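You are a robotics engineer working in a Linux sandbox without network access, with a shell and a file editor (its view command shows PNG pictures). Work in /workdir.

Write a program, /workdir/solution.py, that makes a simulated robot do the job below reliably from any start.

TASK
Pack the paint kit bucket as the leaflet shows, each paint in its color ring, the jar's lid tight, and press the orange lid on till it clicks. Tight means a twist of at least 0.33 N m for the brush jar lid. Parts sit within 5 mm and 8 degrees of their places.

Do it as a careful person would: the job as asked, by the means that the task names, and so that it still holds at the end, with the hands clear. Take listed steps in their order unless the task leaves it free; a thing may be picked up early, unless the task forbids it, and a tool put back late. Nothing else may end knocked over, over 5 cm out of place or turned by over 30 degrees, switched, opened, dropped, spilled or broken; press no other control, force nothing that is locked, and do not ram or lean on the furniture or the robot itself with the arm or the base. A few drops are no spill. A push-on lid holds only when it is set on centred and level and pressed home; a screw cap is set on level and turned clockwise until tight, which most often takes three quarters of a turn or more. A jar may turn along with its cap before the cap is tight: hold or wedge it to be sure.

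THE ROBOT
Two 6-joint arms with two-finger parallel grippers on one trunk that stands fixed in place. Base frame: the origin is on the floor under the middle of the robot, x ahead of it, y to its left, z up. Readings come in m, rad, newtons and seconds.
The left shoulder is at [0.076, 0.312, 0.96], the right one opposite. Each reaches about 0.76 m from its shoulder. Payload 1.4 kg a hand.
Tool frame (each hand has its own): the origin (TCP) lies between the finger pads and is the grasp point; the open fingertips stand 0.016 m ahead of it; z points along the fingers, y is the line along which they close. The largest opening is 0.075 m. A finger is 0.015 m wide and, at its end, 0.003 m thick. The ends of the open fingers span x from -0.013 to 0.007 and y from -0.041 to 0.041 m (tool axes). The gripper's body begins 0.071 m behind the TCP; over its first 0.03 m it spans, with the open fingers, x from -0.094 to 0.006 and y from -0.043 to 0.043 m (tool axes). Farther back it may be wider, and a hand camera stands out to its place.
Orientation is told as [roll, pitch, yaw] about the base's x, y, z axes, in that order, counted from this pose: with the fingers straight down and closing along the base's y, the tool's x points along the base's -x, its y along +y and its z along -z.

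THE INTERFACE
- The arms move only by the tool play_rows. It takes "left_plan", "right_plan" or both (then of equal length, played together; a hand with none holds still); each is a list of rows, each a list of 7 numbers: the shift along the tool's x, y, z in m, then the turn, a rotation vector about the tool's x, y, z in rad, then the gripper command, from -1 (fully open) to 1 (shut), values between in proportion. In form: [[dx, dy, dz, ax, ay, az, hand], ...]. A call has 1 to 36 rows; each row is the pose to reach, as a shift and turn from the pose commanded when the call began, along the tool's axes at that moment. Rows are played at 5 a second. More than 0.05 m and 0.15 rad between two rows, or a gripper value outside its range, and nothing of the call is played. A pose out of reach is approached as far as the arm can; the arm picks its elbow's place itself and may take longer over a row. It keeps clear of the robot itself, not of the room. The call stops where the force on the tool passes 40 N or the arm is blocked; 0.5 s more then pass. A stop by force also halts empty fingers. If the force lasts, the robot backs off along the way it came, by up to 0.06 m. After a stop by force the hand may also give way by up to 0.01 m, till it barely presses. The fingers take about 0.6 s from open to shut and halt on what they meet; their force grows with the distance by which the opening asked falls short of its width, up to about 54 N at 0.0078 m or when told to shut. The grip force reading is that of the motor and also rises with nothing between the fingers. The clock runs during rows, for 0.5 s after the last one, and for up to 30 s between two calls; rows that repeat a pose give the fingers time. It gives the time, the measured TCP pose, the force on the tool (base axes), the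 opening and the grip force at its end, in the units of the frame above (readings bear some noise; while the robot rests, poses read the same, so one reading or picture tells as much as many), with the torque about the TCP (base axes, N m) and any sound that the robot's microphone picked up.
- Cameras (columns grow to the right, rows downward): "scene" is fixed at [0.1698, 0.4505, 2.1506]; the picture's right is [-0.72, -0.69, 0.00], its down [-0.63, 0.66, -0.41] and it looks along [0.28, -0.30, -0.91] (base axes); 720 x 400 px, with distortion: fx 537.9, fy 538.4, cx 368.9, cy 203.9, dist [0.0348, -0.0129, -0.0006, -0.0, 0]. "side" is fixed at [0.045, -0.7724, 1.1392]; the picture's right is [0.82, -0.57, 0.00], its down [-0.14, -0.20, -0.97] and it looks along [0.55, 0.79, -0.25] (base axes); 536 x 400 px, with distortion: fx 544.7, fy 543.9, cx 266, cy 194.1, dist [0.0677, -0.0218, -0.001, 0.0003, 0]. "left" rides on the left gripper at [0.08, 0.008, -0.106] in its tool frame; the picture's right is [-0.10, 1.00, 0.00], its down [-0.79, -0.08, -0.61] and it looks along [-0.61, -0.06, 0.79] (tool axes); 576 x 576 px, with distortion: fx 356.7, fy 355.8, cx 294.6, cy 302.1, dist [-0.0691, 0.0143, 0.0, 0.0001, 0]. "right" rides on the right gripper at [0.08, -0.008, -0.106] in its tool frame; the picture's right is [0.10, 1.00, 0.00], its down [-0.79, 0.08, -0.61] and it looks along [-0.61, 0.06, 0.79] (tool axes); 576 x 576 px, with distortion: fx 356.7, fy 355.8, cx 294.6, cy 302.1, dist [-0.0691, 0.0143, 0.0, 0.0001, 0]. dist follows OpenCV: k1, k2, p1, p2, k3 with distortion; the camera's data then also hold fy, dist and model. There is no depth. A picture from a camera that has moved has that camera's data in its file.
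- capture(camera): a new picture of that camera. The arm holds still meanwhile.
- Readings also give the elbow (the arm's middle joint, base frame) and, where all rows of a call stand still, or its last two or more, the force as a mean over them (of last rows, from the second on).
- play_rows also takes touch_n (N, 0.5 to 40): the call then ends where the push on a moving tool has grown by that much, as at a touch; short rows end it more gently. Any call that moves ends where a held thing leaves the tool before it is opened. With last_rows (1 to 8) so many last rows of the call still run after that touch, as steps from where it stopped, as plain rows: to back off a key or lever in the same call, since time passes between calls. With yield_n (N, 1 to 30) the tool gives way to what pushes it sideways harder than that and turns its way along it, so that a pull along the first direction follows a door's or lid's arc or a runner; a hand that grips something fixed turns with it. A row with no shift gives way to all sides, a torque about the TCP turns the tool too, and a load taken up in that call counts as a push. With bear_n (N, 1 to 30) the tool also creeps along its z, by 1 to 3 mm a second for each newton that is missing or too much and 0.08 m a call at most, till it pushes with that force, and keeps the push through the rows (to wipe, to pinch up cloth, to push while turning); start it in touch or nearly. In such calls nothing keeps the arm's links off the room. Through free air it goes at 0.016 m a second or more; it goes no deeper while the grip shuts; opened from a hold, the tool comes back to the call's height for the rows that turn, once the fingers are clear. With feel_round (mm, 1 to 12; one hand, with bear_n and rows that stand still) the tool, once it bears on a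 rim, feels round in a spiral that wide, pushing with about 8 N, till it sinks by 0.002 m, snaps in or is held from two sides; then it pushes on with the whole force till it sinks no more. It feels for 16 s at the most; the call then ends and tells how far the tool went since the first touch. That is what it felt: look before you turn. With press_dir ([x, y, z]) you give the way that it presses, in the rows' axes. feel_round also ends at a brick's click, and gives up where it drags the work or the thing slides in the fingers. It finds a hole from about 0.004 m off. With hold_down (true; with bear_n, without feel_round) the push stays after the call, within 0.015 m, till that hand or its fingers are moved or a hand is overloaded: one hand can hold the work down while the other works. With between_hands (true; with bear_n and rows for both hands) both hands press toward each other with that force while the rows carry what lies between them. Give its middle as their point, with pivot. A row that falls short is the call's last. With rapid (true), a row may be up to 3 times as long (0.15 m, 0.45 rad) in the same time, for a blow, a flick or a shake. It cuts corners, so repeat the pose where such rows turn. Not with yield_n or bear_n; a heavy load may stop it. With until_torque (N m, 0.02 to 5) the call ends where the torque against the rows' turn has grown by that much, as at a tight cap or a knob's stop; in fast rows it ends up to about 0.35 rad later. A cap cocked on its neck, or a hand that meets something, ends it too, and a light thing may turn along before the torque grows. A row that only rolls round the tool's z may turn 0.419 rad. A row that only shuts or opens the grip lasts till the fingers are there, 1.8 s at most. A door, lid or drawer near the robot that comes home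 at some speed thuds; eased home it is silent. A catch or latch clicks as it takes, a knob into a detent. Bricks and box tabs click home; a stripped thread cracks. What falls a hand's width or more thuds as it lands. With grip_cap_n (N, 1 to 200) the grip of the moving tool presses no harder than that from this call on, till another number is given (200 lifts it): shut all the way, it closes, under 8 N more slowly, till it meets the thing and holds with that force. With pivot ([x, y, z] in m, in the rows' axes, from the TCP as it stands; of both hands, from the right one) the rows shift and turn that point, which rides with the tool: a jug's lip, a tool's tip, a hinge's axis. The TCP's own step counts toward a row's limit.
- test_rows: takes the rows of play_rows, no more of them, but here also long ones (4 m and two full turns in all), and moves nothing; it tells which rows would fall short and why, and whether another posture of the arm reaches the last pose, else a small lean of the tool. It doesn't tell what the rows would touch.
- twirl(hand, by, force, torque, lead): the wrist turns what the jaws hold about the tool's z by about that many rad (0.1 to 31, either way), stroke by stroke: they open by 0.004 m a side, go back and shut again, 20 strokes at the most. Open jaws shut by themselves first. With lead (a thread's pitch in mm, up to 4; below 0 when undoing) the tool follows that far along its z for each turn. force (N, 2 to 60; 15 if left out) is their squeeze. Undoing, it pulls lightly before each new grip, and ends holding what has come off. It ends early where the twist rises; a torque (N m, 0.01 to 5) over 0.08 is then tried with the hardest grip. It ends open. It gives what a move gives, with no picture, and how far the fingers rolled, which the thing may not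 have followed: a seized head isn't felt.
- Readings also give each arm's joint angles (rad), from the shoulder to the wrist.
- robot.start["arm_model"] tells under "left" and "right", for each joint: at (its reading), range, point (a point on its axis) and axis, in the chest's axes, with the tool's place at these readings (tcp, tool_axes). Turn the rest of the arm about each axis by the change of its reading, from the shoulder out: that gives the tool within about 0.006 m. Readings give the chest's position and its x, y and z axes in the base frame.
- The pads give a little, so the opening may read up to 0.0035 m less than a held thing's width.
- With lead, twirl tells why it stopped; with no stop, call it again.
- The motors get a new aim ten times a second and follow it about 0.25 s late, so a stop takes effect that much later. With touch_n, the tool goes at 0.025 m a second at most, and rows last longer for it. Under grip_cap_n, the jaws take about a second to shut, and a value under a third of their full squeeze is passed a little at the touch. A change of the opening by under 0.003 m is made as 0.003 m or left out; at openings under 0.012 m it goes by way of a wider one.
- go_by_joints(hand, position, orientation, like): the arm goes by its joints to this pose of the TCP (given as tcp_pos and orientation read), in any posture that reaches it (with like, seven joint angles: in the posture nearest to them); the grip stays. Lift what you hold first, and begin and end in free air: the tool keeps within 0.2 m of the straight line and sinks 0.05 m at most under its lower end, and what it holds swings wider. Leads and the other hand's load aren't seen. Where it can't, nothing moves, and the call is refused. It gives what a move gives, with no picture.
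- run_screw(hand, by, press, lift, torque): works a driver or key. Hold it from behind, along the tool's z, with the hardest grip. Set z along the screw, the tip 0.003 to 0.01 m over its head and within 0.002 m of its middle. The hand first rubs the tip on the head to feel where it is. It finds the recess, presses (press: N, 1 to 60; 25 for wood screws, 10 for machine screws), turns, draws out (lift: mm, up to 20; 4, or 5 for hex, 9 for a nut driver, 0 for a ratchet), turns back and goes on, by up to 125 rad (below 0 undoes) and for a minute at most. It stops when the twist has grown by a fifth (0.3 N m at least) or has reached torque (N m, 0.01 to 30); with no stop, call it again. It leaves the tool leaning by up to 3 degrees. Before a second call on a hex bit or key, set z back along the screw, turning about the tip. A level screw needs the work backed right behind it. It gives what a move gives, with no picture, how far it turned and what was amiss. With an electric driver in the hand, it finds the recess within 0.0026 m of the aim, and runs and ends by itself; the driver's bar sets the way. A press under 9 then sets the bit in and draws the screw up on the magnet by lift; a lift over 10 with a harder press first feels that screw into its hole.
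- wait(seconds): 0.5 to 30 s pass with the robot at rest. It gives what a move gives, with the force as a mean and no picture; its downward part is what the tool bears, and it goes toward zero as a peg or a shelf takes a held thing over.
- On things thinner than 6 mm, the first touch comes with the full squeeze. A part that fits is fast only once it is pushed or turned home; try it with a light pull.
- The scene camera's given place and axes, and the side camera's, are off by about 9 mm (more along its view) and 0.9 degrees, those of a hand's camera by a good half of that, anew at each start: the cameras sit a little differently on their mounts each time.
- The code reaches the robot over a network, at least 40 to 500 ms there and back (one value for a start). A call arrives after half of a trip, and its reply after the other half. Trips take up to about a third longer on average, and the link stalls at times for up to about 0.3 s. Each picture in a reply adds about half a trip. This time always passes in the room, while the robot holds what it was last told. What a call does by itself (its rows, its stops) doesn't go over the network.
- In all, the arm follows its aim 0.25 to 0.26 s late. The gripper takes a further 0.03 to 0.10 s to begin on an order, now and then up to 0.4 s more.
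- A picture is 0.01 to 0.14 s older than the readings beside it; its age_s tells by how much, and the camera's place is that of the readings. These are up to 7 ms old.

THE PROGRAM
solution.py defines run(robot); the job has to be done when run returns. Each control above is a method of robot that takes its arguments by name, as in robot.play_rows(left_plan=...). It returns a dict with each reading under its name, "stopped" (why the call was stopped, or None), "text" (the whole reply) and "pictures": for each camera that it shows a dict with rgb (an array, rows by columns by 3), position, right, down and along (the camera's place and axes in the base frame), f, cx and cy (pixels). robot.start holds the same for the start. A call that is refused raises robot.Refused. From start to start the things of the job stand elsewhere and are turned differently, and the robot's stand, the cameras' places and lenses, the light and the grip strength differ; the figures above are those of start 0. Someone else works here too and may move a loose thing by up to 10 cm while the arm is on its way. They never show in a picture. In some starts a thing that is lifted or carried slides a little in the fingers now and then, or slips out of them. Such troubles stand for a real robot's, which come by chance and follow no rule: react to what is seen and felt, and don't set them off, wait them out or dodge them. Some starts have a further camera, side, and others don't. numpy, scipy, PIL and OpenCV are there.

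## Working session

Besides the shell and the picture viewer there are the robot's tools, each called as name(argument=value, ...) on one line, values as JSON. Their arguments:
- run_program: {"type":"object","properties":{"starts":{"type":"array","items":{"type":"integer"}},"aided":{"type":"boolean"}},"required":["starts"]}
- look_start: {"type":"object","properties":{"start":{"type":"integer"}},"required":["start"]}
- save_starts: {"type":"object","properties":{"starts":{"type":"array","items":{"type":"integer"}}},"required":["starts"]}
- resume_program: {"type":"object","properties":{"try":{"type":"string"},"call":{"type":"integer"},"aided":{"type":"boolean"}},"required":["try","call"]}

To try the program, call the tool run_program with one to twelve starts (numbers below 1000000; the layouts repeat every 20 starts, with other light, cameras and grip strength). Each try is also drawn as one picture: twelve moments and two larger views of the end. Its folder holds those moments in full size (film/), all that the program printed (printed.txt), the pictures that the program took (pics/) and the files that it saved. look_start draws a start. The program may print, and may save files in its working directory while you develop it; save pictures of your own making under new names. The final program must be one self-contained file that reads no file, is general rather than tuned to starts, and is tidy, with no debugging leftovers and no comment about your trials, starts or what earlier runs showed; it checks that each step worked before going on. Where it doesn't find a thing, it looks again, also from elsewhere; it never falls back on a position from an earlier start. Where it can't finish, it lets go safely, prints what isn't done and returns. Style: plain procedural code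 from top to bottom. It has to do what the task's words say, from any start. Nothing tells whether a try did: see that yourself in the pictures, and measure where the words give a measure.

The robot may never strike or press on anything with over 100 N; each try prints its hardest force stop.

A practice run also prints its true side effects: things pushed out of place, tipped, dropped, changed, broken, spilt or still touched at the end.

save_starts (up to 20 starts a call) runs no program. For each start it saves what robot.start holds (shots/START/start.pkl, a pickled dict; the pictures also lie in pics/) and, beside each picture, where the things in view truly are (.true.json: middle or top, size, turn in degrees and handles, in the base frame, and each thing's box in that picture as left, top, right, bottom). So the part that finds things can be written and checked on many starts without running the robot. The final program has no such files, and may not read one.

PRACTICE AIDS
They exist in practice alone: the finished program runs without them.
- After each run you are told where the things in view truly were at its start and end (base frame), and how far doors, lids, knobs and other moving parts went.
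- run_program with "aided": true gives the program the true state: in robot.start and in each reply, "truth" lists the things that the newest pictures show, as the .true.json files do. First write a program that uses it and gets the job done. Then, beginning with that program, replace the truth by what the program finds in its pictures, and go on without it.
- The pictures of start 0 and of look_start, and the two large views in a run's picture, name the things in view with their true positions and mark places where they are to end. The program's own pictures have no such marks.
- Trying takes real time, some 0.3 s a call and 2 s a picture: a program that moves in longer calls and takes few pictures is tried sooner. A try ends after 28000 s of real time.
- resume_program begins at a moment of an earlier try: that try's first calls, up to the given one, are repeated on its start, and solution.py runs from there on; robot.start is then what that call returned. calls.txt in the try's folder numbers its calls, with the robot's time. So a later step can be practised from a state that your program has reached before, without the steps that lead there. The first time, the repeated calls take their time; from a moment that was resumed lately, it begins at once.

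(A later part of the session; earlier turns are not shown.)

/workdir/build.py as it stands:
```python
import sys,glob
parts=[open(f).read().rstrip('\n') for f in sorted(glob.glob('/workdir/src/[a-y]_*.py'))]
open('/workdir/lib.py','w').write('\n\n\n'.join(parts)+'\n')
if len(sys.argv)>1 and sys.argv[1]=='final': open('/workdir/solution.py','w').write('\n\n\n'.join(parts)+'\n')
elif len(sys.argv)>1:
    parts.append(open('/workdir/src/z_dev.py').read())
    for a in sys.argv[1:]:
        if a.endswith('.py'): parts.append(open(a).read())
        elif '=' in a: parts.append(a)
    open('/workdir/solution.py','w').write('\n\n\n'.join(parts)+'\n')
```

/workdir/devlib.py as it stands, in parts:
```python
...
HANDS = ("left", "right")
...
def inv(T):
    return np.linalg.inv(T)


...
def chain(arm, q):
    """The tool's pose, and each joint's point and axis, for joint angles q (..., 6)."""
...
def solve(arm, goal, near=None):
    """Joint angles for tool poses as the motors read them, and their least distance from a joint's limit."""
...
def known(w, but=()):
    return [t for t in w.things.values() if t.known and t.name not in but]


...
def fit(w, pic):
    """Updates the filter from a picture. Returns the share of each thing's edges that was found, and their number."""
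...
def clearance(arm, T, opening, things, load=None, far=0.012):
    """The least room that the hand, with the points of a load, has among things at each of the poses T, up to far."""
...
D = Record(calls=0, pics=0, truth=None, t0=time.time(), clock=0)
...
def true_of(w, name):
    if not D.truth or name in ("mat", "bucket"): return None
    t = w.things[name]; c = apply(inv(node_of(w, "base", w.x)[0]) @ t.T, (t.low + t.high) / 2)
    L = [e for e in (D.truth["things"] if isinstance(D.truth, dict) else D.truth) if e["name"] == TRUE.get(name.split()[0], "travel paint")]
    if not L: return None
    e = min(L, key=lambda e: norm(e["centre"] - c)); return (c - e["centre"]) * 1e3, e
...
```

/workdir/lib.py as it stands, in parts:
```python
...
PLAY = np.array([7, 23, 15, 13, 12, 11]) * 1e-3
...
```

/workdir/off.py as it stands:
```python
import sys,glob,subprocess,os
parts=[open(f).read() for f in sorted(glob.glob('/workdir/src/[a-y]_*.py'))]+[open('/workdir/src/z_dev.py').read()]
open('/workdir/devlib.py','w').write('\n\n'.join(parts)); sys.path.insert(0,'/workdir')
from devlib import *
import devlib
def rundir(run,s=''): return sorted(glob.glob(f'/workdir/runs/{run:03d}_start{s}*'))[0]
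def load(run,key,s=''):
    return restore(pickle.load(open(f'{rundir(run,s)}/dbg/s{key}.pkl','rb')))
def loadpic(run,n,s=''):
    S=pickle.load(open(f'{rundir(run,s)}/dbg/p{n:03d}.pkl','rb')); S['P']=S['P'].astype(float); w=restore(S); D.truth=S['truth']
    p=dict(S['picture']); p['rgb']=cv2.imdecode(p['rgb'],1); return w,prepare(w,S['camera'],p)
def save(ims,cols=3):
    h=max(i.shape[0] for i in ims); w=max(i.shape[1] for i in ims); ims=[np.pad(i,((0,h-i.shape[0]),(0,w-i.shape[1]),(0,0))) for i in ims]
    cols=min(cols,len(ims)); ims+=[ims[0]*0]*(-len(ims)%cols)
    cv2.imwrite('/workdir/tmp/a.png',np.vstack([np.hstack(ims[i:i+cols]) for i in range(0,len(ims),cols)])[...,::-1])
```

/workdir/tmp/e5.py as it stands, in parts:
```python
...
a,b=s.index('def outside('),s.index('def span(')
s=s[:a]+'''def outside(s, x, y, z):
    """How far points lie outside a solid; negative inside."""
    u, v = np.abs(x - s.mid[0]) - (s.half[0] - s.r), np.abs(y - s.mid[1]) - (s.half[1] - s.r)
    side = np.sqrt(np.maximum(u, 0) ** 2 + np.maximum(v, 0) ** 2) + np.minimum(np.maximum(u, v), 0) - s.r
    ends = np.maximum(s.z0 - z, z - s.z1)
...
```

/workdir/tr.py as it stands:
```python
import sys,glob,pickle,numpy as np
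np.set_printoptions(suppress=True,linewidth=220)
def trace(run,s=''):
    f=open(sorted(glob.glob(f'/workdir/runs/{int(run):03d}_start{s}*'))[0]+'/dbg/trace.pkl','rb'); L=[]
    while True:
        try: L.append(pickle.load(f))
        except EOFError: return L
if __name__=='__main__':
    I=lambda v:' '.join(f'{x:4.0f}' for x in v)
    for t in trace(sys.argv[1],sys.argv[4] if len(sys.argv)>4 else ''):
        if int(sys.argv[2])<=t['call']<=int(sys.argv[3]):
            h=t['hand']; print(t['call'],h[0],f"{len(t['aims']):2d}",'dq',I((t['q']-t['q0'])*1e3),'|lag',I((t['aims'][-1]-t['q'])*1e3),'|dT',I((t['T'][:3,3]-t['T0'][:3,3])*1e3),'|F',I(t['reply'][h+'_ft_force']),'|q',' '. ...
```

View /workdir/tmp/a.png

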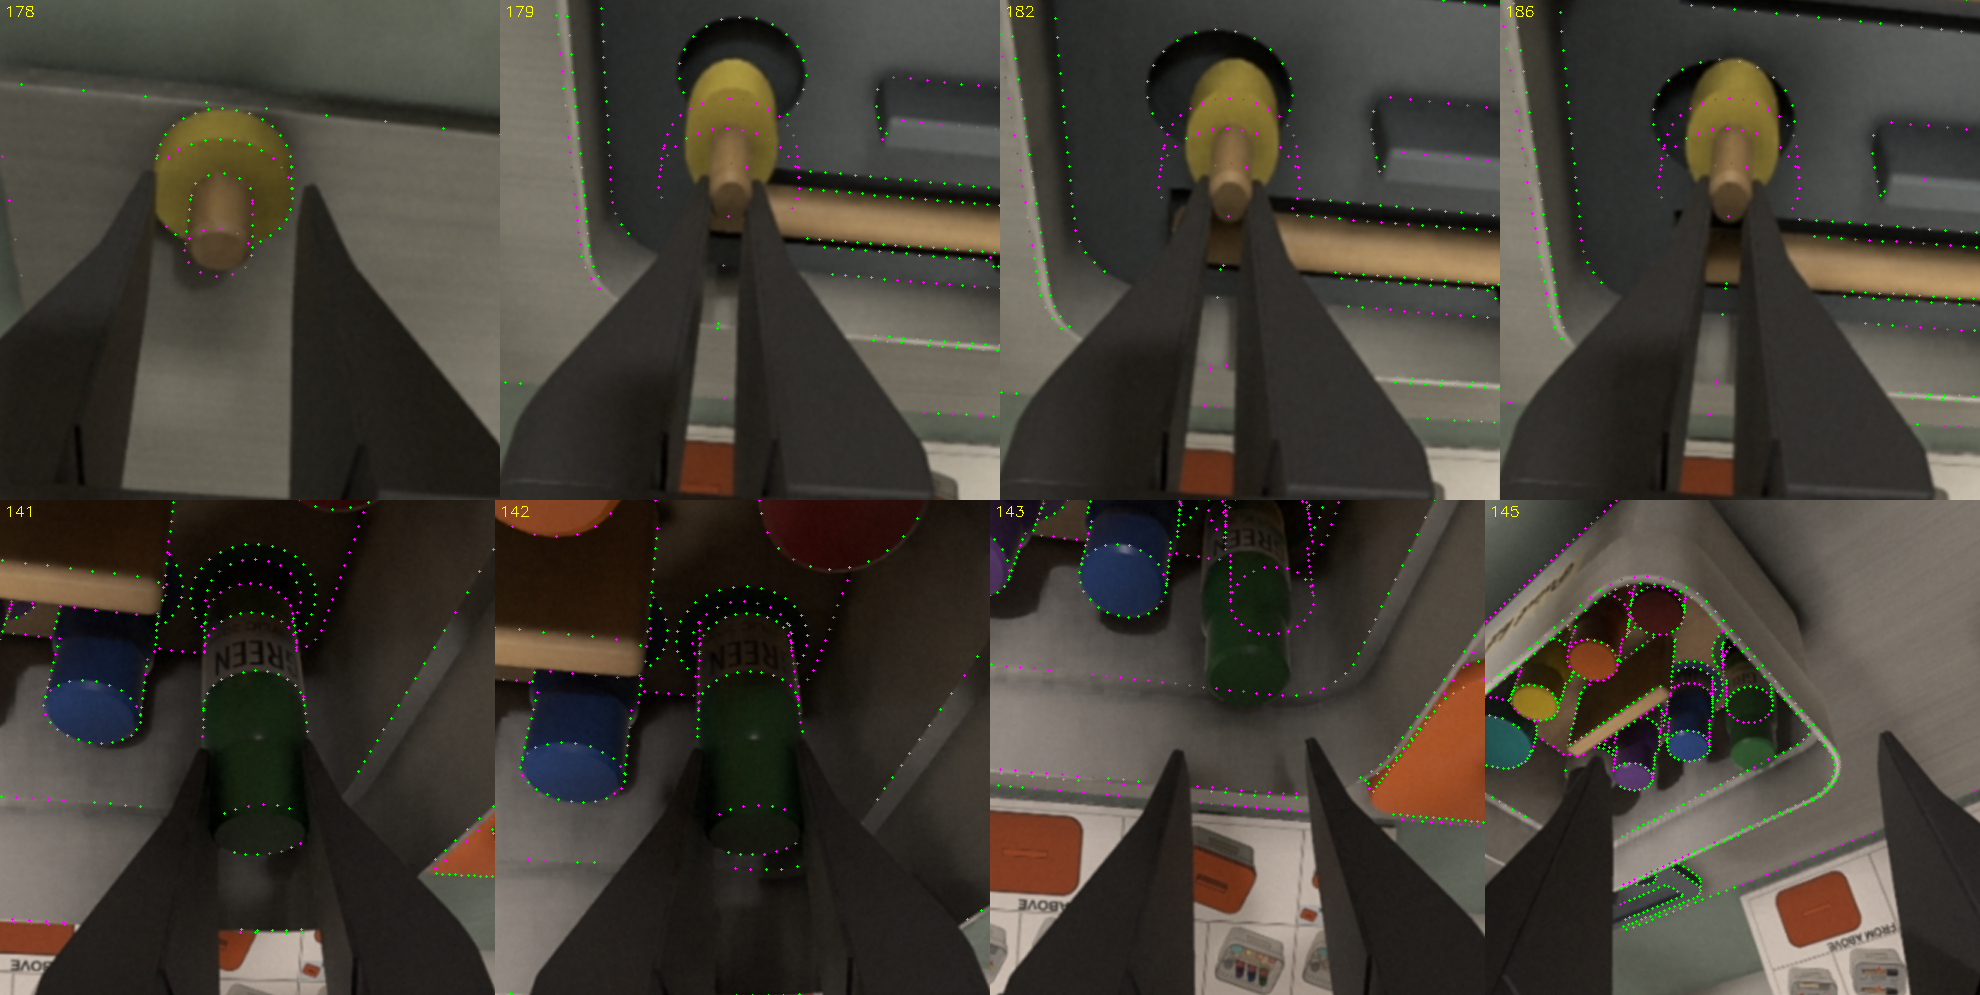

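```bash
cd /workdir; python tr.py 46 620 632 32; cat > tmp/x.py <<'E'
from off import *
from tr import trace
for t in trace(46,'32'):
    if 625<=t['call']<=630: print(t['call'],t['reply']['left_opening'],t['reply']['left_finger_force'],t['reply']['left_ft_force'],t['T'][:3,3]*1e3, t['reply']['time_s'])
for n in (141,142,143,144):
    w,pic=loadpic(46,n,'32'); a=w.arms['left']; fit(w,pic)
    L=D.truth['things'] if isinstance(D.truth,dict) else D.truth
    print(n,true_of(w,'green')[1],true_of(w,'caddy')[1]['centre'], 'clear',clearance(a,a.T,a.opening,known(w,['green','mat']))*1e3, clearance(a,a.T,0.033,known(w,['green','mat']))*1e3)
E
./r tmp/x.py;  grep -h -A12 "take brush" runs/046*/dbg/log.txt | grep -A2 shut | grep -o "shut.*\|| brush . [0-9.]*" | paste - - | awk '{printf "%s/%s ", $2,$6}'
```

```text
620 l  9 dq    6    0  -12   -2    8   -1 |lag   10   -0   73  -26   14   -1 |dT    2   -3    3 |F    3   -2    1 |q 0.58 0.93 0.93 1.04 1.86 0.81
622 l  8 dq   -1    1   -0   10   -7    6 |lag   10   -1   75  -33   17   -6 |dT   -3    1   -1 |F    1   -1    0 |q 0.57 0.93 0.93 1.05 1.86 0.82
623 l  8 dq    1    1   -7   -7    5   -6 |lag    9   -1   83  -31   14   -4 |dT    3   -1    2 |F    3   -1    1 |q 0.57 0.93 0.92 1.05 1.86 0.81
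624 l  8 dq   -2   -1    7    3   -3    3 |lag   10    1   83  -32   15   -5 |dT   -2    1   -2 |F    2   -1    2 |q 0.57 0.93 0.93 1.05 1.86 0.82
626 l 11 dq   -1   41   -4   -8    2   -0 |lag    4   15   72  -11    1    6 |dT   -1    1  -19 |F   -4    3   -1 |q 0.57 0.97 0.93 1.04 1.86 0.82
628 l  2 dq   -3    3  -63   30   -1   -0 |lag    3   -3   63  -30    1    0 |dT    7   -4   15 |F   -5    2   -0 |q 0.57 0.97 0.86 1.07 1.86 0.82
629 l  3 dq    0   -2   -7   -2   -1   -2 |lag    2   -1   71  -28    2    2 |dT    2   -1    3 |F    0    0    1 |q 0.57 0.97 0.85 1.07 1.86 0.81
630 l  6 dq   -1   53 -273  215    1   -0 |lag    3    0   92  -23    1    2 |dT    3   -2   43 |F   -6    4   -1 |q 0.57 1.02 0.58 1.28 1.86 0.81
632 l  2 dq   -0  -68  133  -69    1    1 |lag    4  -45   88  -43   13    2 |dT   -4    3   -2 |F    6   -4    2 |q 0.57 0.96 0.72 1.22 1.86 0.82
626 0.0246 55.2 [-3.7, 3.4, -0.8] [499.8  34.6  95.3] 1436.4
628 0.0246 54.7 [-4.6, 2.3, -0.5] [506.8  30.1 110.9] 1438.5
629 0.0325 0.0 [0.1, 0.4, 1.0] [509.   28.7 113.8] 1440.6
630 0.0325 0.2 [-6.5, 4.0, -1.4] [512.2  27.1 157.2] 1442.7
141 {'name': 'travel paint', 'centre': [0.502, 0.038, 0.83], 'size': [0.03, 0.03, 0.082], 'yaw': -176.0, 'tilt': 1, 'foot_top_z': [0.789, 0.872]} [0.463, -0.031, 0.795] clear 12.0 9.164631707785254
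142 {'name': 'travel paint', 'centre': [0.501, 0.039, 0.812], 'size': [0.03, 0.03, 0.082], 'yaw': -176.0, 'tilt': 1, 'foot_top_z': [0.77, 0.853]} [0.463, -0.031, 0.795] clear 5.757932601330867 3.9374774637210286
143 {'name': 'travel paint', 'centre': [0.511, 0.032, 0.822], 'size': [0.03, 0.03, 0.082], 'yaw': -176.0, 'tilt': 0, 'foot_top_z': [0.781, 0.863]} [0.463, -0.031, 0.795] clear 12.0 12.0
144 {'name': 'travel paint', 'centre': [0.511, 0.032, 0.822], 'size': [0.03, 0.03, 0.082], 'yaw': -176.0, 'tilt': 0, 'foot_top_z': [0.781, 0.863]} [0.463, -0.031, 0.795] clear 12.0 12.0
14.5/ 14.3/ 14.4/ 14.6/ 14.4/ 14.4/ 14.3/ 14.6/ 14.4/ 14.4/ 14.8/ 14.4/ 14.7/ 14.7/ 14.4/ 14.6/ 14.6/ 14.3/ 14.3/ 0.0/ 14.7/ 14.7/ 
```

```bash
cd /workdir; python tr.py 46 596 620 32; cat > tmp/x.py <<'E'
from tr import trace
import numpy as np
np.set_printoptions(precision=3,suppress=True,linewidth=200)
L=trace(46,'32')
for t in L:
    if t['call'] in (612,613,614,616): print(t['call'],t['aims'][:,2],t['q'][2],t['aim'][2]); print(t['reply']['text'][-420:].replace('\n',' | '))
E
./r tmp/x.py
```

```text
597 l  1 dq   -2   -3    9   -8    3    0 |lag    2    3   -9    8   -3   -0 |dT    0    1   -1 |F    3   -4    5 |q 0.62 1.03 0.84 0.95 1.64 0.10
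598 l  3 dq    1    0   10   -0   -3    2 |lag    0    3  -19    9   -1   -2 |dT   -2    1   -3 |F    2   -2    2 |q 0.62 1.03 0.85 0.94 1.63 0.10
599 l  7 dq   -1   15 -165  183   -1   -2 |lag    2   15  -62   23    0    0 |dT   -5    4   33 |F   -6    3   -1 |q 0.62 1.04 0.68 1.13 1.63 0.09
601 l  4 dq   -3   13 -182  140    0    0 |lag   -3  -10  -75   47    0    0 |dT    2   -0   40 |F   -1    0   -1 |q 0.62 1.06 0.50 1.27 1.63 0.10
602 l  8 dq -508 -419  657 -260   44   39 |lag   -1  -39    8  -27   -8   10 |dT   38  264   26 |F    5   -1    2 |q 0.11 0.64 1.16 1.01 1.68 0.13
603 l  7 dq    2    0  223 -244  -16   -2 |lag    6   19    3  -25  -24    0 |dT   -1   -2  -55 |F   -0   -0    2 |q 0.11 0.64 1.38 0.76 1.66 0.13
605 l  8 dq    3   18   53  -66  -16   -3 |lag    0    1    6  -28  -24   18 |dT   -2   -3  -21 |F    2   -0    1 |q 0.12 0.66 1.44 0.70 1.64 0.13
606 l  6 dq    2   54   79 -125    9    9 |lag    7   17   -6  -18  -10    6 |dT   -3    1  -42 |F    0   -1    1 |q 0.12 0.71 1.52 0.57 1.65 0.14
608 l 10 dq    0    1  -34   32    7    2 |lag    1   -1    1  -24  -26   13 |dT    3    1    7 |F    2   -0    0 |q 0.12 0.71 1.48 0.60 1.66 0.14
609 l  9 dq    1    0    6   -2   -4   -3 |lag    1   -0    1  -25  -26   11 |dT   -1   -0   -2 |F    2    0    0 |q 0.12 0.71 1.49 0.60 1.66 0.14
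610 l  2 dq   -1    0    9    0    3   -3 |lag    1   -0   -9   -0   -3    3 |dT   -3    1   -3 |F    2    0    1 |q 0.12 0.71 1.50 0.60 1.66 0.13
611 l  3 dq    0   -1    1   -2    3    2 |lag    1    1  -10    2   -6    1 |dT    0    0    0 |F    1   -0    2 |q 0.12 0.71 1.50 0.60 1.66 0.14
612 l  9 dq    1  -33 -652  690    3    1 |lag   -1   13  -30   24   -8   -1 |dT    1   -1  174 |F   -6    1   -4 |q 0.12 0.68 0.85 1.29 1.67 0.14
613 l  9 dq  459  248 -434  218  202  665 |lag    6  -15   11  -20   17   20 |dT  -37 -212   -5 |F   -4    2   -3 |q 0.58 0.93 0.41 1.51 1.87 0.80
614 l  5 dq   -2  -97  338 -204   23   29 |lag    1  -42  -40  -23    8    2 |dT   -1    5  -39 |F   -0    0   -3 |q 0.58 0.83 0.75 1.30 1.89 0.83
616 l 10 dq   -9  101  117 -240  -39  -18 |lag   -1    4   72  -20    2    2 |dT   23  -16  -74 |F    2   -2   -0 |q 0.57 0.93 0.87 1.06 1.85 0.81
618 l  9 dq    1   -3   55   -3    6   -4 |lag    9    1   80  -32   14   -3 |dT  -10    7  -15 |F    2   -0    1 |q 0.57 0.93 0.92 1.06 1.86 0.81
619 l  8 dq    1   -0   19  -15   -4    7 |lag   12    0   70  -30   18   -2 |dT   -1   -0   -5 |F    1    0    0 |q 0.57 0.93 0.94 1.05 1.85 0.82
620 l  9 dq    6    0  -12   -2    8   -1 |lag   10   -0   73  -26   14   -1 |dT    2   -3    3 |F    3   -2    1 |q 0.58 0.93 0.93 1.04 1.86 0.81
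612 [1.445 1.392 1.331 1.265 1.181 1.134 1.022 0.881 0.816] 0.8458950488706407 0.8157091034533998
on: [-0.007, 0.057, -0.509] | right_ft_force: [0.5, -0.1, -0.2] | right_torque: [-0.02, -0.01, -0.02] | right_opening: 0.0519 | right_finger_force: 0.0 | right_joint angles: [-0.675, 0.18, 0.0, 1.527, 1.491, 1.587, -0.166] | right_elbow: [0.1131, -0.3421, 1.2199] | left joints allow a turn about the tool's z of: [2.269, -1.92] | chest position: [0.0001, -0.0002, 0.9598] | chest axes: [[1.0, 0.0, 0.0], [0.0, 1.0, 0.0], [0.0, 0.0, 1.0]]
613 [0.773 0.725 0.677 0.63  0.583 0.535 0.488 0.441 0.424] 0.41234939265120574 0.42356322135396185
tation: [-0.007, 0.057, -0.509] | right_ft_force: [0.1, -0.5, -0.1] | right_torque: [0.0, 0.02, -0.01] | right_opening: 0.0519 | right_finger_force: 0.0 | right_joint angles: [-0.675, 0.18, 0.0, 1.527, 1.491, 1.587, -0.166] | right_elbow: [0.1131, -0.3421, 1.2199] | left joints allow a turn about the tool's z of: [0.0, -1.222] | chest position: [0.0001, -0.0002, 0.9598] | chest axes: [[1.0, 0.0, 0.0], [0.0, 1.0, 0.0], [0.0, 0.0, 1.0]]
614 [0.52  0.623 0.711 0.711 0.711] 0.7507961046107519 0.710691087969811
_force: [-0.2, 0.4, 0.2] | right_mean force: [0.22, 0.21, -0.31] | right_torque: [-0.02, 0.01, 0.03] | right_opening: 0.0519 | right_finger_force: 0.0 | right_joint angles: [-0.675, 0.18, 0.0, 1.527, 1.491, 1.587, -0.166] | right_elbow: [0.1131, -0.3421, 1.2199] | left joints allow a turn about the tool's z of: [2.967, -1.222] | chest position: [0.0001, -0.0002, 0.9598] | chest axes: [[1.0, 0.0, 0.0], [0.0, 1.0, 0.0], [0.0, 0.0, 1.0]]
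616 [0.716 0.683 0.637 0.692 0.791 0.846 0.912 0.939 0.939 0.939] 0.8675910128035091 0.9392890324940886
orce: [0.4, 0.6, -0.7] | right_mean force: [-0.05, -0.33, -0.19] | right_torque: [-0.02, -0.01, 0.0] | right_opening: 0.0519 | right_finger_force: 0.0 | right_joint angles: [-0.675, 0.18, 0.0, 1.527, 1.491, 1.587, -0.166] | right_elbow: [0.1131, -0.3421, 1.2199] | left joints allow a turn about the tool's z of: [2.967, -1.222] | chest position: [0.0001, -0.0002, 0.9598] | chest axes: [[1.0, 0.0, 0.0], [0.0, 1.0, 0.0], [0.0, 0.0, 1.0]]
```

```bash
cd /workdir; cat > tmp/x.py <<'E'
from tr import trace
import numpy as np, matplotlib
matplotlib.use('Agg'); import matplotlib.pyplot as plt
from lib import *
S=['20','24','29','32']
fig,ax=plt.subplots(len(S),2,figsize=(20,12))
for i,s in enumerate(S):
    L=trace(46,s)
    for j,h in enumerate(('left','right')):
        H=[t for t in L if t['hand']==h]; cum=np.zeros(6); R=[];C=[];ev=[]
        for a,b in zip([H[0]]+H,H):
            if a is not b:
                d=b['a0']-a['aim']
                if np.abs(d).max()>1e-6: cum=cum+d; ev.append(b['call'])
            if np.abs(b['aim']-b['aims'][-1]).max()>1e-6: cum=0*cum; ax[i,j].axvline(b['call'],c='r')
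            R.append(b['aim']-cum-b['q']-b['side']*PLAY); C.append(b['call'])
        R=np.array(R)
        for k in (1,2,3,4): ax[i,j].plot(C,R[:,k]*1e3,'.-',lw=.5,ms=2,label=f'j{k}')
        for e in ev: ax[i,j].axvline(e,c='k',lw=.3)
        ax[i,j].plot(C,[min(t['aims'][:,2].min(),1)*100-200 for t in H],'k',lw=.7)
        ax[i,j].set_ylim(-200,200); ax[i,j].set_title(s+h); ax[i,j].grid()
ax[0,0].legend(); plt.tight_layout(); plt.savefig('tmp/a.png',dpi=90)
E
python build.py; ./r tmp/x.py
```

```text
Traceback (most recent call last):
  File "<stdin>", line 2, in <module>
ModuleNotFoundError: No module named 'matplotlib'
```

View /workdir/tmp/a.png

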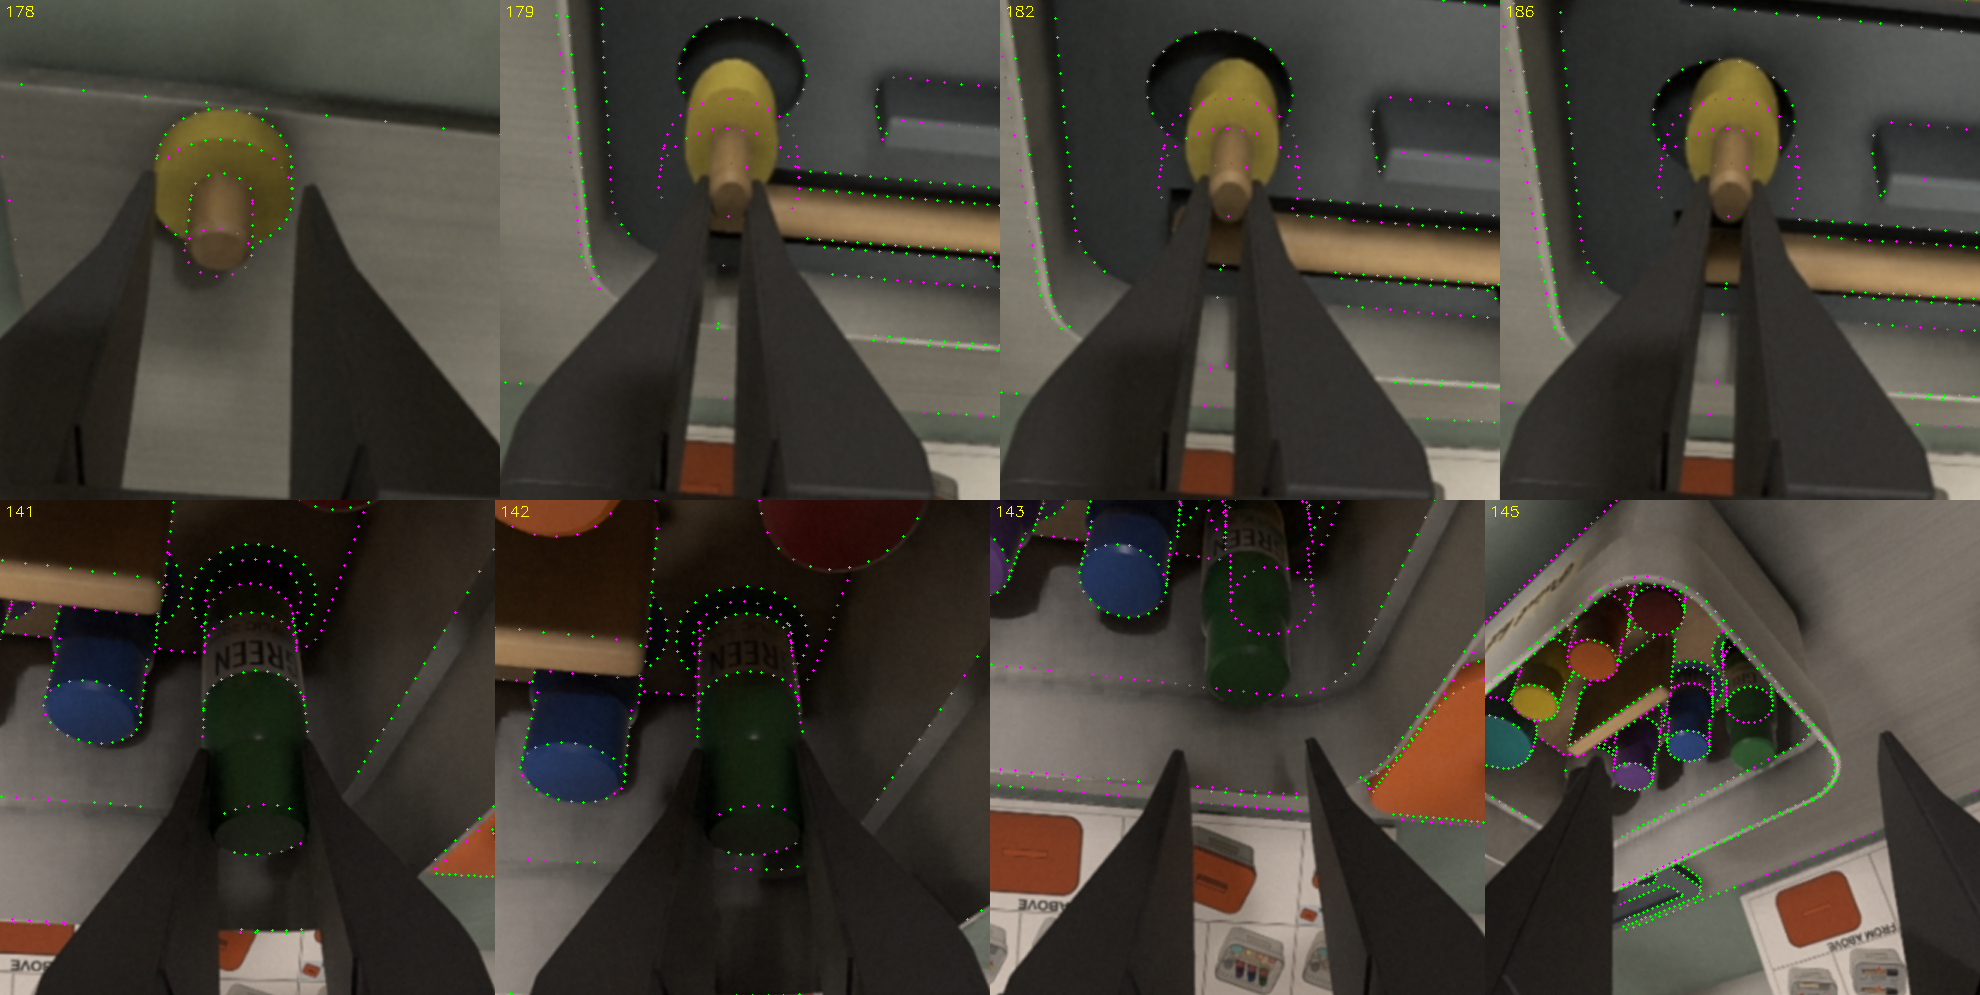

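```bash
cd /workdir; cat > tmp/x.py <<'E'
from off import *
from tr import trace
S=['20','24','29','32']
im=np.full((len(S)*260,2000,3),255,'u1')
for i,s in enumerate(S):
    L=trace(46,s); w=load(46,0,s)
    for j,h in enumerate(('left','right')):
        arm=w.arms[h]; H=[t for t in L if t['hand']==h]; E=np.eye(4); prev=None; x0,y0=j*1000,i*260+130; pts=[]
        cv2.line(im,(x0,y0),(x0+990,y0),(0,0,0)); cv2.putText(im,s+h,(x0,y0-110),0,.5,(0,0,0))
        for d in (-50,50): cv2.line(im,(x0,y0+d),(x0+990,y0+d),(200,200,200))
        for n,b in enumerate(H):
            x=x0+int(n*990/len(H))
            if prev is not None and np.abs(b['a0']-prev['aim']).max()>1e-6:
                E=E@chain(arm,prev['aim'])[0]@inv(chain(arm,b['a0'])[0]); cv2.line(im,(x,y0-120),(x,y0-90),(0,0,0))
            if np.abs(b['aim']-b['aims'][-1]).max()>1e-6: E=np.eye(4); cv2.line(im,(x,y0-120),(x,y0+120),(255,0,255))
            q=solve(arm,E@chain(arm,b['aim'])[0],b['q'])[0][0]
            r=np.clip((q-b['q']-b['side']*PLAY)*1e3,-125,125); pts.append((x,r)); prev=b
            if b['aims'][:,2].min()<0.45: cv2.line(im,(x,y0+100),(x,y0+125),(255,128,0),2)
        for k,c in ((1,(255,0,0)),(2,(0,160,0)),(3,(0,0,255)),(4,(0,200,200))):
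            cv2.polylines(im,[np.array([(x,y0-r[k]) for x,r in pts],np.int32)],False,c)
save([im],1)
E
./r tmp/x.py
```

```text
(no output)
```

View /workdir/tmp/a.png

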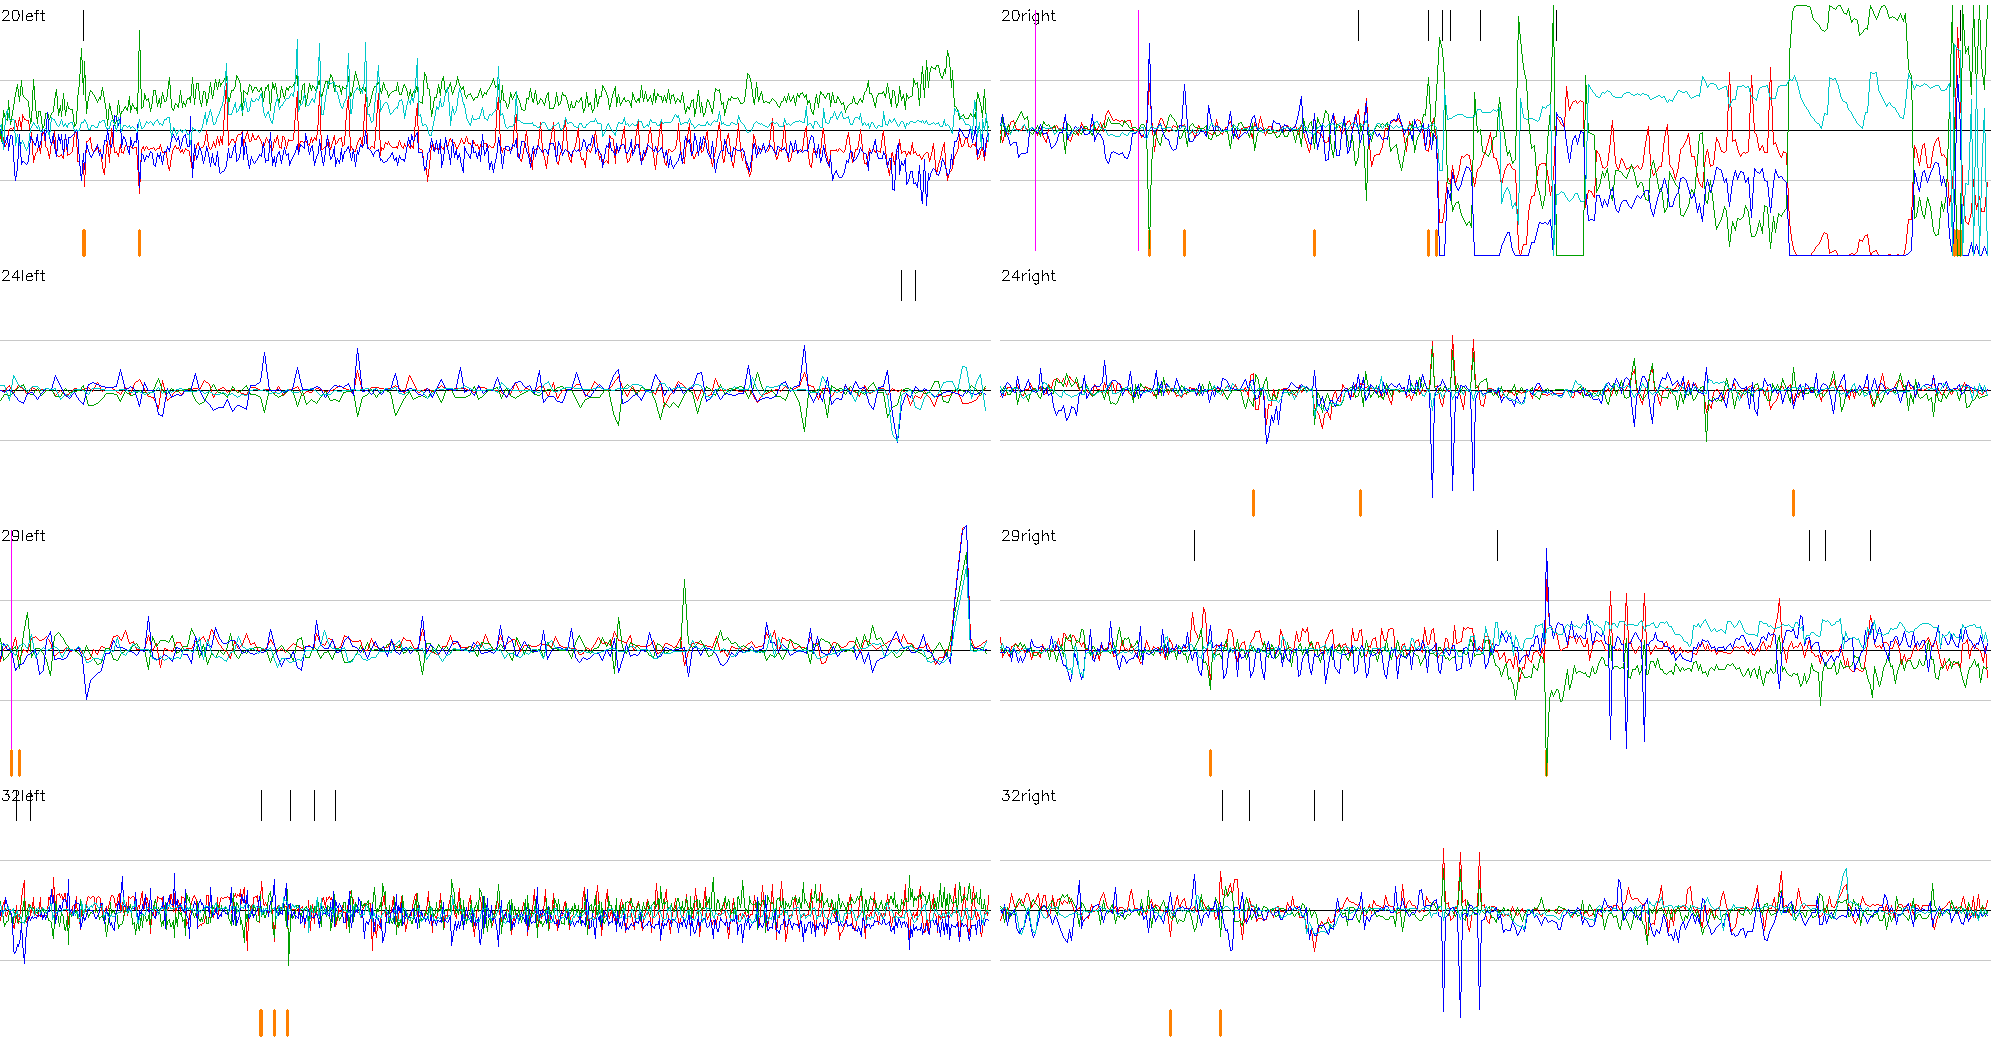

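```bash
cd /workdir; cat > tmp/x.py <<'E'
from off import *
from tr import trace
import glob
I=lambda v:' '.join(f'{x:4.0f}' for x in v)
for d in sorted(glob.glob('/workdir/runs/04[06]_start*')):
    run,s=int(d.split('/')[-1][:3]),d.split('start')[1]
    L=trace(run,s); w=load(run,0,s); E={h:np.eye(4) for h in HANDS}; prev={}; hist={h:[] for h in HANDS}; out=[]
    for b in L:
        h=b['hand']; arm=w.arms[h]; p=prev.get(h)
        if p is not None and np.abs(b['a0']-p['aim']).max()>1e-6: E[h]=E[h]@chain(arm,p['aim'])[0]@inv(chain(arm,b['a0'])[0])
        if np.abs(b['aim']-b['aims'][-1]).max()>1e-6:
            E[h]=np.eye(4); out.append((b['call'],h[0],'STOP',str(b['reply']['stopped'])[:60]))
            if 'now the measured one' in b['reply']['text']:
                o=[k for k in HANDS if k!=h][0]
                if o in prev: E[o]=chain(w.arms[o],prev[o]['q'])[0]@inv(chain(w.arms[o],prev[o]['aim'])[0])
        q=solve(arm,E[h]@chain(arm,b['aim'])[0],b['q'])[0][0]
        hist[h].append((b['call'],(q-b['q']-b['side']*PLAY)*1e3,b['aims'][:,2].min(),b['q'][2])); prev[h]=b
    for h in HANDS:
        R=np.array([x[1] for x in hist[h]]); bad=False
        for i in range(len(R)-25):
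            m=np.median(R[i:i+25],0); now=np.abs(m).max()>(12 if bad else 20)
            if now and not bad: out.append((hist[h][i+12][0],h[0],'drift',I(m),'minq2 %.2f'%min(x[2] for x in hist[h][max(0,i-5):i+20])))
            if bad and not now: out.append((hist[h][i+12][0],h[0],'back'))
            bad=now
    print(run,s,*[' '.join(map(str,o)) for o in sorted(out)],sep='\n   ' if out else ' ')
E
./r tmp/x.py
```

```text
40 11
40
   13
   140 l STOP stopped in row 1 (left hand): the held thing left the tool; 
   198 r drift   -1    0  -20   -6   -6   -1 minq2 0.61
   282 r back
   555 l drift   -2  -20    5  -15    1    1 minq2 0.46
   598 l back
40 14
40
   15
   681 r drift    0  -10   -1  -20    5   -1 minq2 0.60
   769 r back
40 16
40 17
40 18
40 19
46
   20
   26 r STOP stopped in row 7 (right hand): the held thing left the tool;
   75 r STOP stopped in row 5 (right hand): the held thing left the tool;
   93 l drift   -8   21    0   -1   -2   -8 minq2 0.75
   113 l back
   266 r drift    1  -21   -8  -19    4    2 minq2 0.37
   656 l drift   -7   19   11   -8   21   -8 minq2 1.13
   841 l back
46
   21
   972 l STOP stopped in row 4 (left hand): the arm was blocked; the comma
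   973 l STOP stopped in row 8 (left hand): the arm was blocked; the comma
46 22
46 23
46 24
46
   25
   125 r STOP stopped in row 2 (right hand): the force on the tool passed 
   156 l drift   -8   21  -29    2   -1   -5 minq2 0.66
46 26
46 27
46
   28
   226 r STOP stopped in row 6 (right hand): the force on the tool passed 
   278 r drift   -2   -5    5  -20    8   -2 minq2 0.84
46
   29
   312 l STOP stopped in row 19 (left hand): the arm was blocked; the comm
46 30
46
   32
   721 r drift   -2    1   -1  -21    1   -0 minq2 1.18
   741 r back
```

```bash
cd /workdir; cat > tmp/x.py <<'E'
from off import *
from tr import trace
for s,cs in (('20',(26,)),('25',(125,)),('29',(312,)),('21',(972,))):
    L=trace(46,s)
    for t in L:
        if t['call'] in cs:
            print(s,t['reply']['stopped']); o='left' if t['hand']=='right' else 'right'
            print([l for l in t['reply']['text'].split('\n') if not l.startswith(('left_','right_','chest','time'))])
            p=[x for x in L if x['call']<t['call'] and x['hand']==o][-1]; n=[x for x in L if x['call']>t['call'] and x['hand']==o][:8]
            print(' other lag before',(p['aim']-p['q'])*1e3,'dq since',(n[0]['q0']-p['q'])*1e3)
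            for x in n: print('   ',x['call'],(x['aims'][-1]-x['q']-x['side']*PLAY)*1e3)
E
./r tmp/x.py; python tr.py 46 262 290 20 | grep " r "; python tr.py 46 308 326 29
```

```text
20 stopped in row 7 (right hand): the held thing left the tool; the commanded pose is now the measured one
["right joints allow a turn about the tool's z of: [2.967, -1.222]", 'stopped in row 7 (right hand): the held thing left the tool; the commanded pose is now the measured one']
 other lag before [ -1.9 -33.   34.3  -6.   -7.9 -11.2] dq since [-1.6 -7.9  9.4  2.7 -1.2 -2.6]
    81 [ 14.3 -16.2  11.3 -11.9  13.8   4.7]
    82 [ 16.4 -12.7   9.2  -5.3  20.5   7.2]
    84 [ 17.   -0.5  29.7 -20.9  13.9   7.6]
    85 [14.7  1.6  5.7 -5.4  9.2  2.8]
    86 [17.1  0.5 16.  -6.7 10.7  4.9]
    87 [ 18.    3.8  29.  -40.   10.    5.7]
    89 [ 10.2   9.3  35.3 -50.1 -15.5   0.5]
    90 [ 14.8   0.6  45.8 -37.9  -4.2   2.8]
25 stopped in row 2 (right hand): the force on the tool passed its limit at 40 N (the readings are from after the stop); the commanded pose is now the measured one
["right joints allow a turn about the tool's z of: [0.349, -1.571]", 'stops so far: 1, the hardest at 40 N', 'stopped in row 2 (right hand): the force on the tool passed its limit at 40 N (the readings are from after the stop); the commanded pose is now the measured one']
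 other lag before [ -6.  -17.5  11.7   9.5  -4.1 -12.2] dq since [ -4.4 -16.3  12.5   4.1  -1.6  -6.4]
    139 [ -2.3 -11.5  11.7  -6.3  -2.9  -0.1]
    141 [  4.6 -17.7  10.9  -3.    0.7   3.3]
    142 [  4.7 -15.9   4.7   2.2  -3.1   2.6]
    143 [  4.  -16.5   5.4   1.   -2.8   0.6]
    144 [  5.9 -12.5  15.5  -8.6  -1.4   0.1]
    146 [  6.4 -14.9  13.8   0.6  -1.7   0.1]
    147 [-2.6  8.5 -7.3  3.2 -1.1 -5.8]
    153 [ -1.9 -17.2  24.7 -15.3   0.    1.1]
29 stopped in row 19 (left hand): the arm was blocked; the commanded pose is now the measured one
["left joints allow a turn about the tool's z of: [2.443, -1.745]", 'stops so far: 1', 'stopped in row 19 (left hand): the arm was blocked; the commanded pose is now the measured one']
 other lag before [-22.4   1.4 -49.1  31.1 -16.7 -10.6] dq since [ 0.6  0.  -1.2 -0.8 -0.3  0.6]
    320 [-21.2 -18.4 -41.8  28.8   6.1  -8.6]
    321 [ 0.9  0.5 -0.2 -0.3 -0.   2.7]
    324 [13.3  7.7 -2.4  1.1  6.5  4.3]
    356 [ 1.8  1.2  2.9  7.1 -2.3 -4.2]
    358 [ 3.   8.3  9.8  1.   1.7 -1.8]
    359 [ 6.1 -2.8 12.5 -3.4  4.5  2.2]
    361 [ 3.2  2.4 -2.9  2.7  0.2 -0.9]
    362 [ 3.9  1.7 -1.4  1.1  2.1  0.1]
21 stopped in row 4 (left hand): the arm was blocked; the commanded pose is now the measured one
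["left joints allow a turn about the tool's z of: [1.047, -2.967]", 'stops so far: 1', 'stopped in row 4 (left hand): the arm was blocked; the commanded pose is now the measured one']
 other lag before [ 14.  -16.4 -12.4   1.2 -16.4   7.3] dq since [  2.2  -6.5 -11.9  -3.7  -3.6  -1.5]
    975 [  3.6 -11.1   6.5  -1.4 -10.1  -4.5]
    979 [ 11.   -8.5  -4.3   4.4 -13.6  14.3]
    1000 [  5.  -11.8   8.    2.  -10.8  -9.7]
262 r  4 dq   -4  -44  202  -77   -5    4 |lag   -8  -49   55  -43  -16    7 |dT  -15   -4  -34 |F    7    1    1 |q 0.33 1.00 0.64 0.98 1.73 0.37
264 r  2 dq    2   50 -210  100   -1   -0 |lag   -2   28    7   46    1    0 |dT   10    3   27 |F   -5   -2   -2 |q 0.33 1.05 0.43 1.08 1.73 0.37
265 r  9 dq  122 -684  990 -103 -175 -343 |lag    4   -3   -1  -12  -11   -2 |dT -182    3   25 |F    3    2    1 |q 0.45 0.37 1.42 0.98 1.55 0.02
266 r  3 dq    0  -10    9  -16   -1   -1 |lag    3    7  -10    4  -10   -1 |dT    1    1    1 |F    3    1    2 |q 0.45 0.36 1.43 0.96 1.55 0.02
269 r  9 dq  -77  701 -1039  103  201  392 |lag  -11   49  -26   39   12   12 |dT  184   23  -23 |F   -5   -2   -0 |q 0.38 1.06 0.39 1.06 1.75 0.42
271 r 10 dq -381 -565  834   88 -174 -412 |lag  -16  -97   92 -136  -46   13 |dT -145 -203   23 |F    5    0    2 |q -0.00 0.50 1.23 1.15 1.58 0.00
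272 r  3 dq    0    1   13   -4   -0   -1 |lag   -7  -24    2   -9  -12  -10 |dT   -2    0   -3 |F    4   -0    1 |q -0.00 0.50 1.24 1.15 1.58 0.00
275 r  9 dq  477 -160  178 -227  -43   31 |lag    5  -18  -18    0   -7    9 |dT  -30  194   19 |F    2    1    1 |q 0.47 0.34 1.42 0.92 1.53 0.03
278 r  9 dq -106  604 -735   14  224  377 |lag  -10   42  -77   48    7    7 |dT  166   -3  -55 |F   -7   -2   -2 |q 0.37 0.94 0.68 0.93 1.76 0.41
280 r  8 dq   -9   28   43  -26  -13   -3 |lag   -6  -14   26  -33  -10   11 |dT   -2   -4  -27 |F    2    0    0 |q 0.36 0.97 0.73 0.91 1.74 0.41
281 r 10 dq    1    0    2  -23    1   -2 |lag   -7   -0    7   -9   -9   13 |dT    5    1    1 |F    3    2    1 |q 0.36 0.97 0.73 0.89 1.75 0.41
282 r  6 dq    1   -1  148 -128   -0   -0 |lag   -1  -25   27  -26    5    3 |dT   -3   -1  -39 |F    5    2    1 |q 0.36 0.97 0.88 0.76 1.75 0.41
284 r 11 dq    7  -18   17  -15    8   -2 |lag    4  -14   28  -30   17   -6 |dT    1    1    4 |F    4    1    0 |q 0.37 0.95 0.89 0.74 1.75 0.40
285 r 10 dq   -4   -1  -16   15    1    4 |lag    6    1   18  -26   16   -7 |dT    1    0    4 |F    3   -0    0 |q 0.36 0.95 0.88 0.76 1.75 0.41
286 r  9 dq    3   -1   -4   -7    0   -4 |lag    5    1   13  -17   15   -3 |dT    2    2    2 |F    3    1    2 |q 0.37 0.95 0.88 0.75 1.75 0.40
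287 r  1 dq   -1   -5   10   -6   -2    1 |lag    1    5  -10    6    2   -1 |dT   -1    0   -0 |F   -4   -2   -2 |q 0.37 0.94 0.89 0.74 1.75 0.40
288 r  3 dq   -1    1   -3    2   -0   -0 |lag    1    4   -7    4    2   -0 |dT    0    0    0 |F   -2   -2    1 |q 0.37 0.95 0.88 0.75 1.75 0.40
289 r  3 dq    1   21 -178  176    1   -5 |lag    1   22  -39   17    2    4 |dT   -3   -2   34 |F   -6   -3   -3 |q 0.37 0.97 0.70 0.92 1.75 0.40
290 r  8 dq  106 -723 1113 -362   30   35 |lag    3  -34   29  -70   -2   18 |dT -167  -21   10 |F    4    2   -2 |q 0.47 0.24 1.82 0.56 1.78 0.43
308 r  3 dq    1    0   -0   -6   12   -0 |lag    1    1   -1    8  -15    2 |dT    1   -2   -0 |F   -1    0    2 |q -0.23 0.66 1.78 0.63 1.53 -0.46
309 r  6 dq    3  -81  -36  132    2    2 |lag   -2  -30  -37   35  -17   -0 |dT   -6    1   38 |F   -0    0   -2 |q -0.23 0.58 1.74 0.76 1.53 -0.46
311 r 10 dq -452 -377 -237  685   52  313 |lag  -22    1  -49   31  -17  -11 |dT -139  -90  191 |F    1    1   -1 |q -0.68 0.20 1.51 1.45 1.59 -0.15
312 l 19 dq 1107  935 -1103 -313  203  549 |lag    2   -4  -45    2   14   15 |dT  339 -386  -93 |F   -7    2   -2 |q 0.39 1.10 0.44 1.06 1.75 0.32
313 l  2 dq    0 -123  145  -71    8   -0 |lag   -0  -10   19  -33    6    0 |dT   -3    2   25 |F    4   -3    2 |q 0.39 0.98 0.58 0.99 1.76 0.32
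314 l  4 dq  -10  111 -137   88  -23   -1 |lag   -5   13  -34   -2   -8  -10 |dT   -0   -1  -22 |F  -16    5   -6 |q 0.38 1.09 0.44 1.08 1.73 0.32
316 l  6 dq    4  -36  139 -211    9    3 |lag    1  -22   32  -27    7    8 |dT   26  -10  -10 |F    7   -2    2 |q 0.39 1.06 0.58 0.86 1.74 0.32
318 l  7 dq    0  -25 -149   95    6    1 |lag    1   21   22    7    2    7 |dT    5   -1   57 |F   -4    2   -2 |q 0.39 1.03 0.43 0.96 1.75 0.33
319 l 19 dq -1083 -842 1154  383 -204 -537 |lag    0  -12    8   11    4   -9 |dT -352  387   47 |F    3    3    2 |q -0.70 0.19 1.59 1.34 1.54 -0.21
320 r 15 dq 1141  218 -157 -426  -56  144 |lag  -14    5  -57   16   -6    2 |dT  164  381  -31 |F   -4   -2   -1 |q 0.46 0.42 1.35 1.02 1.53 -0.00
321 r  3 dq   -1   -0    0    0    0   -3 |lag    8   23  -15  -13  -12   14 |dT   -0   -0    0 |F    0   -0   -1 |q 0.46 0.42 1.35 1.02 1.53 -0.01
324 r 15 dq -1163 -193  154  416   38 -164 |lag    6  -15   13   14   19   -7 |dT -163 -387   24 |F    3   -2    2 |q -0.70 0.23 1.50 1.44 1.57 -0.17
325 l 18 dq 1097  750 -955 -438  223  540 |lag   -4   36  -14  -13    5   10 |dT  339 -384  -54 |F   -6    2   -0 |q 0.40 0.94 0.64 0.90 1.77 0.33
```

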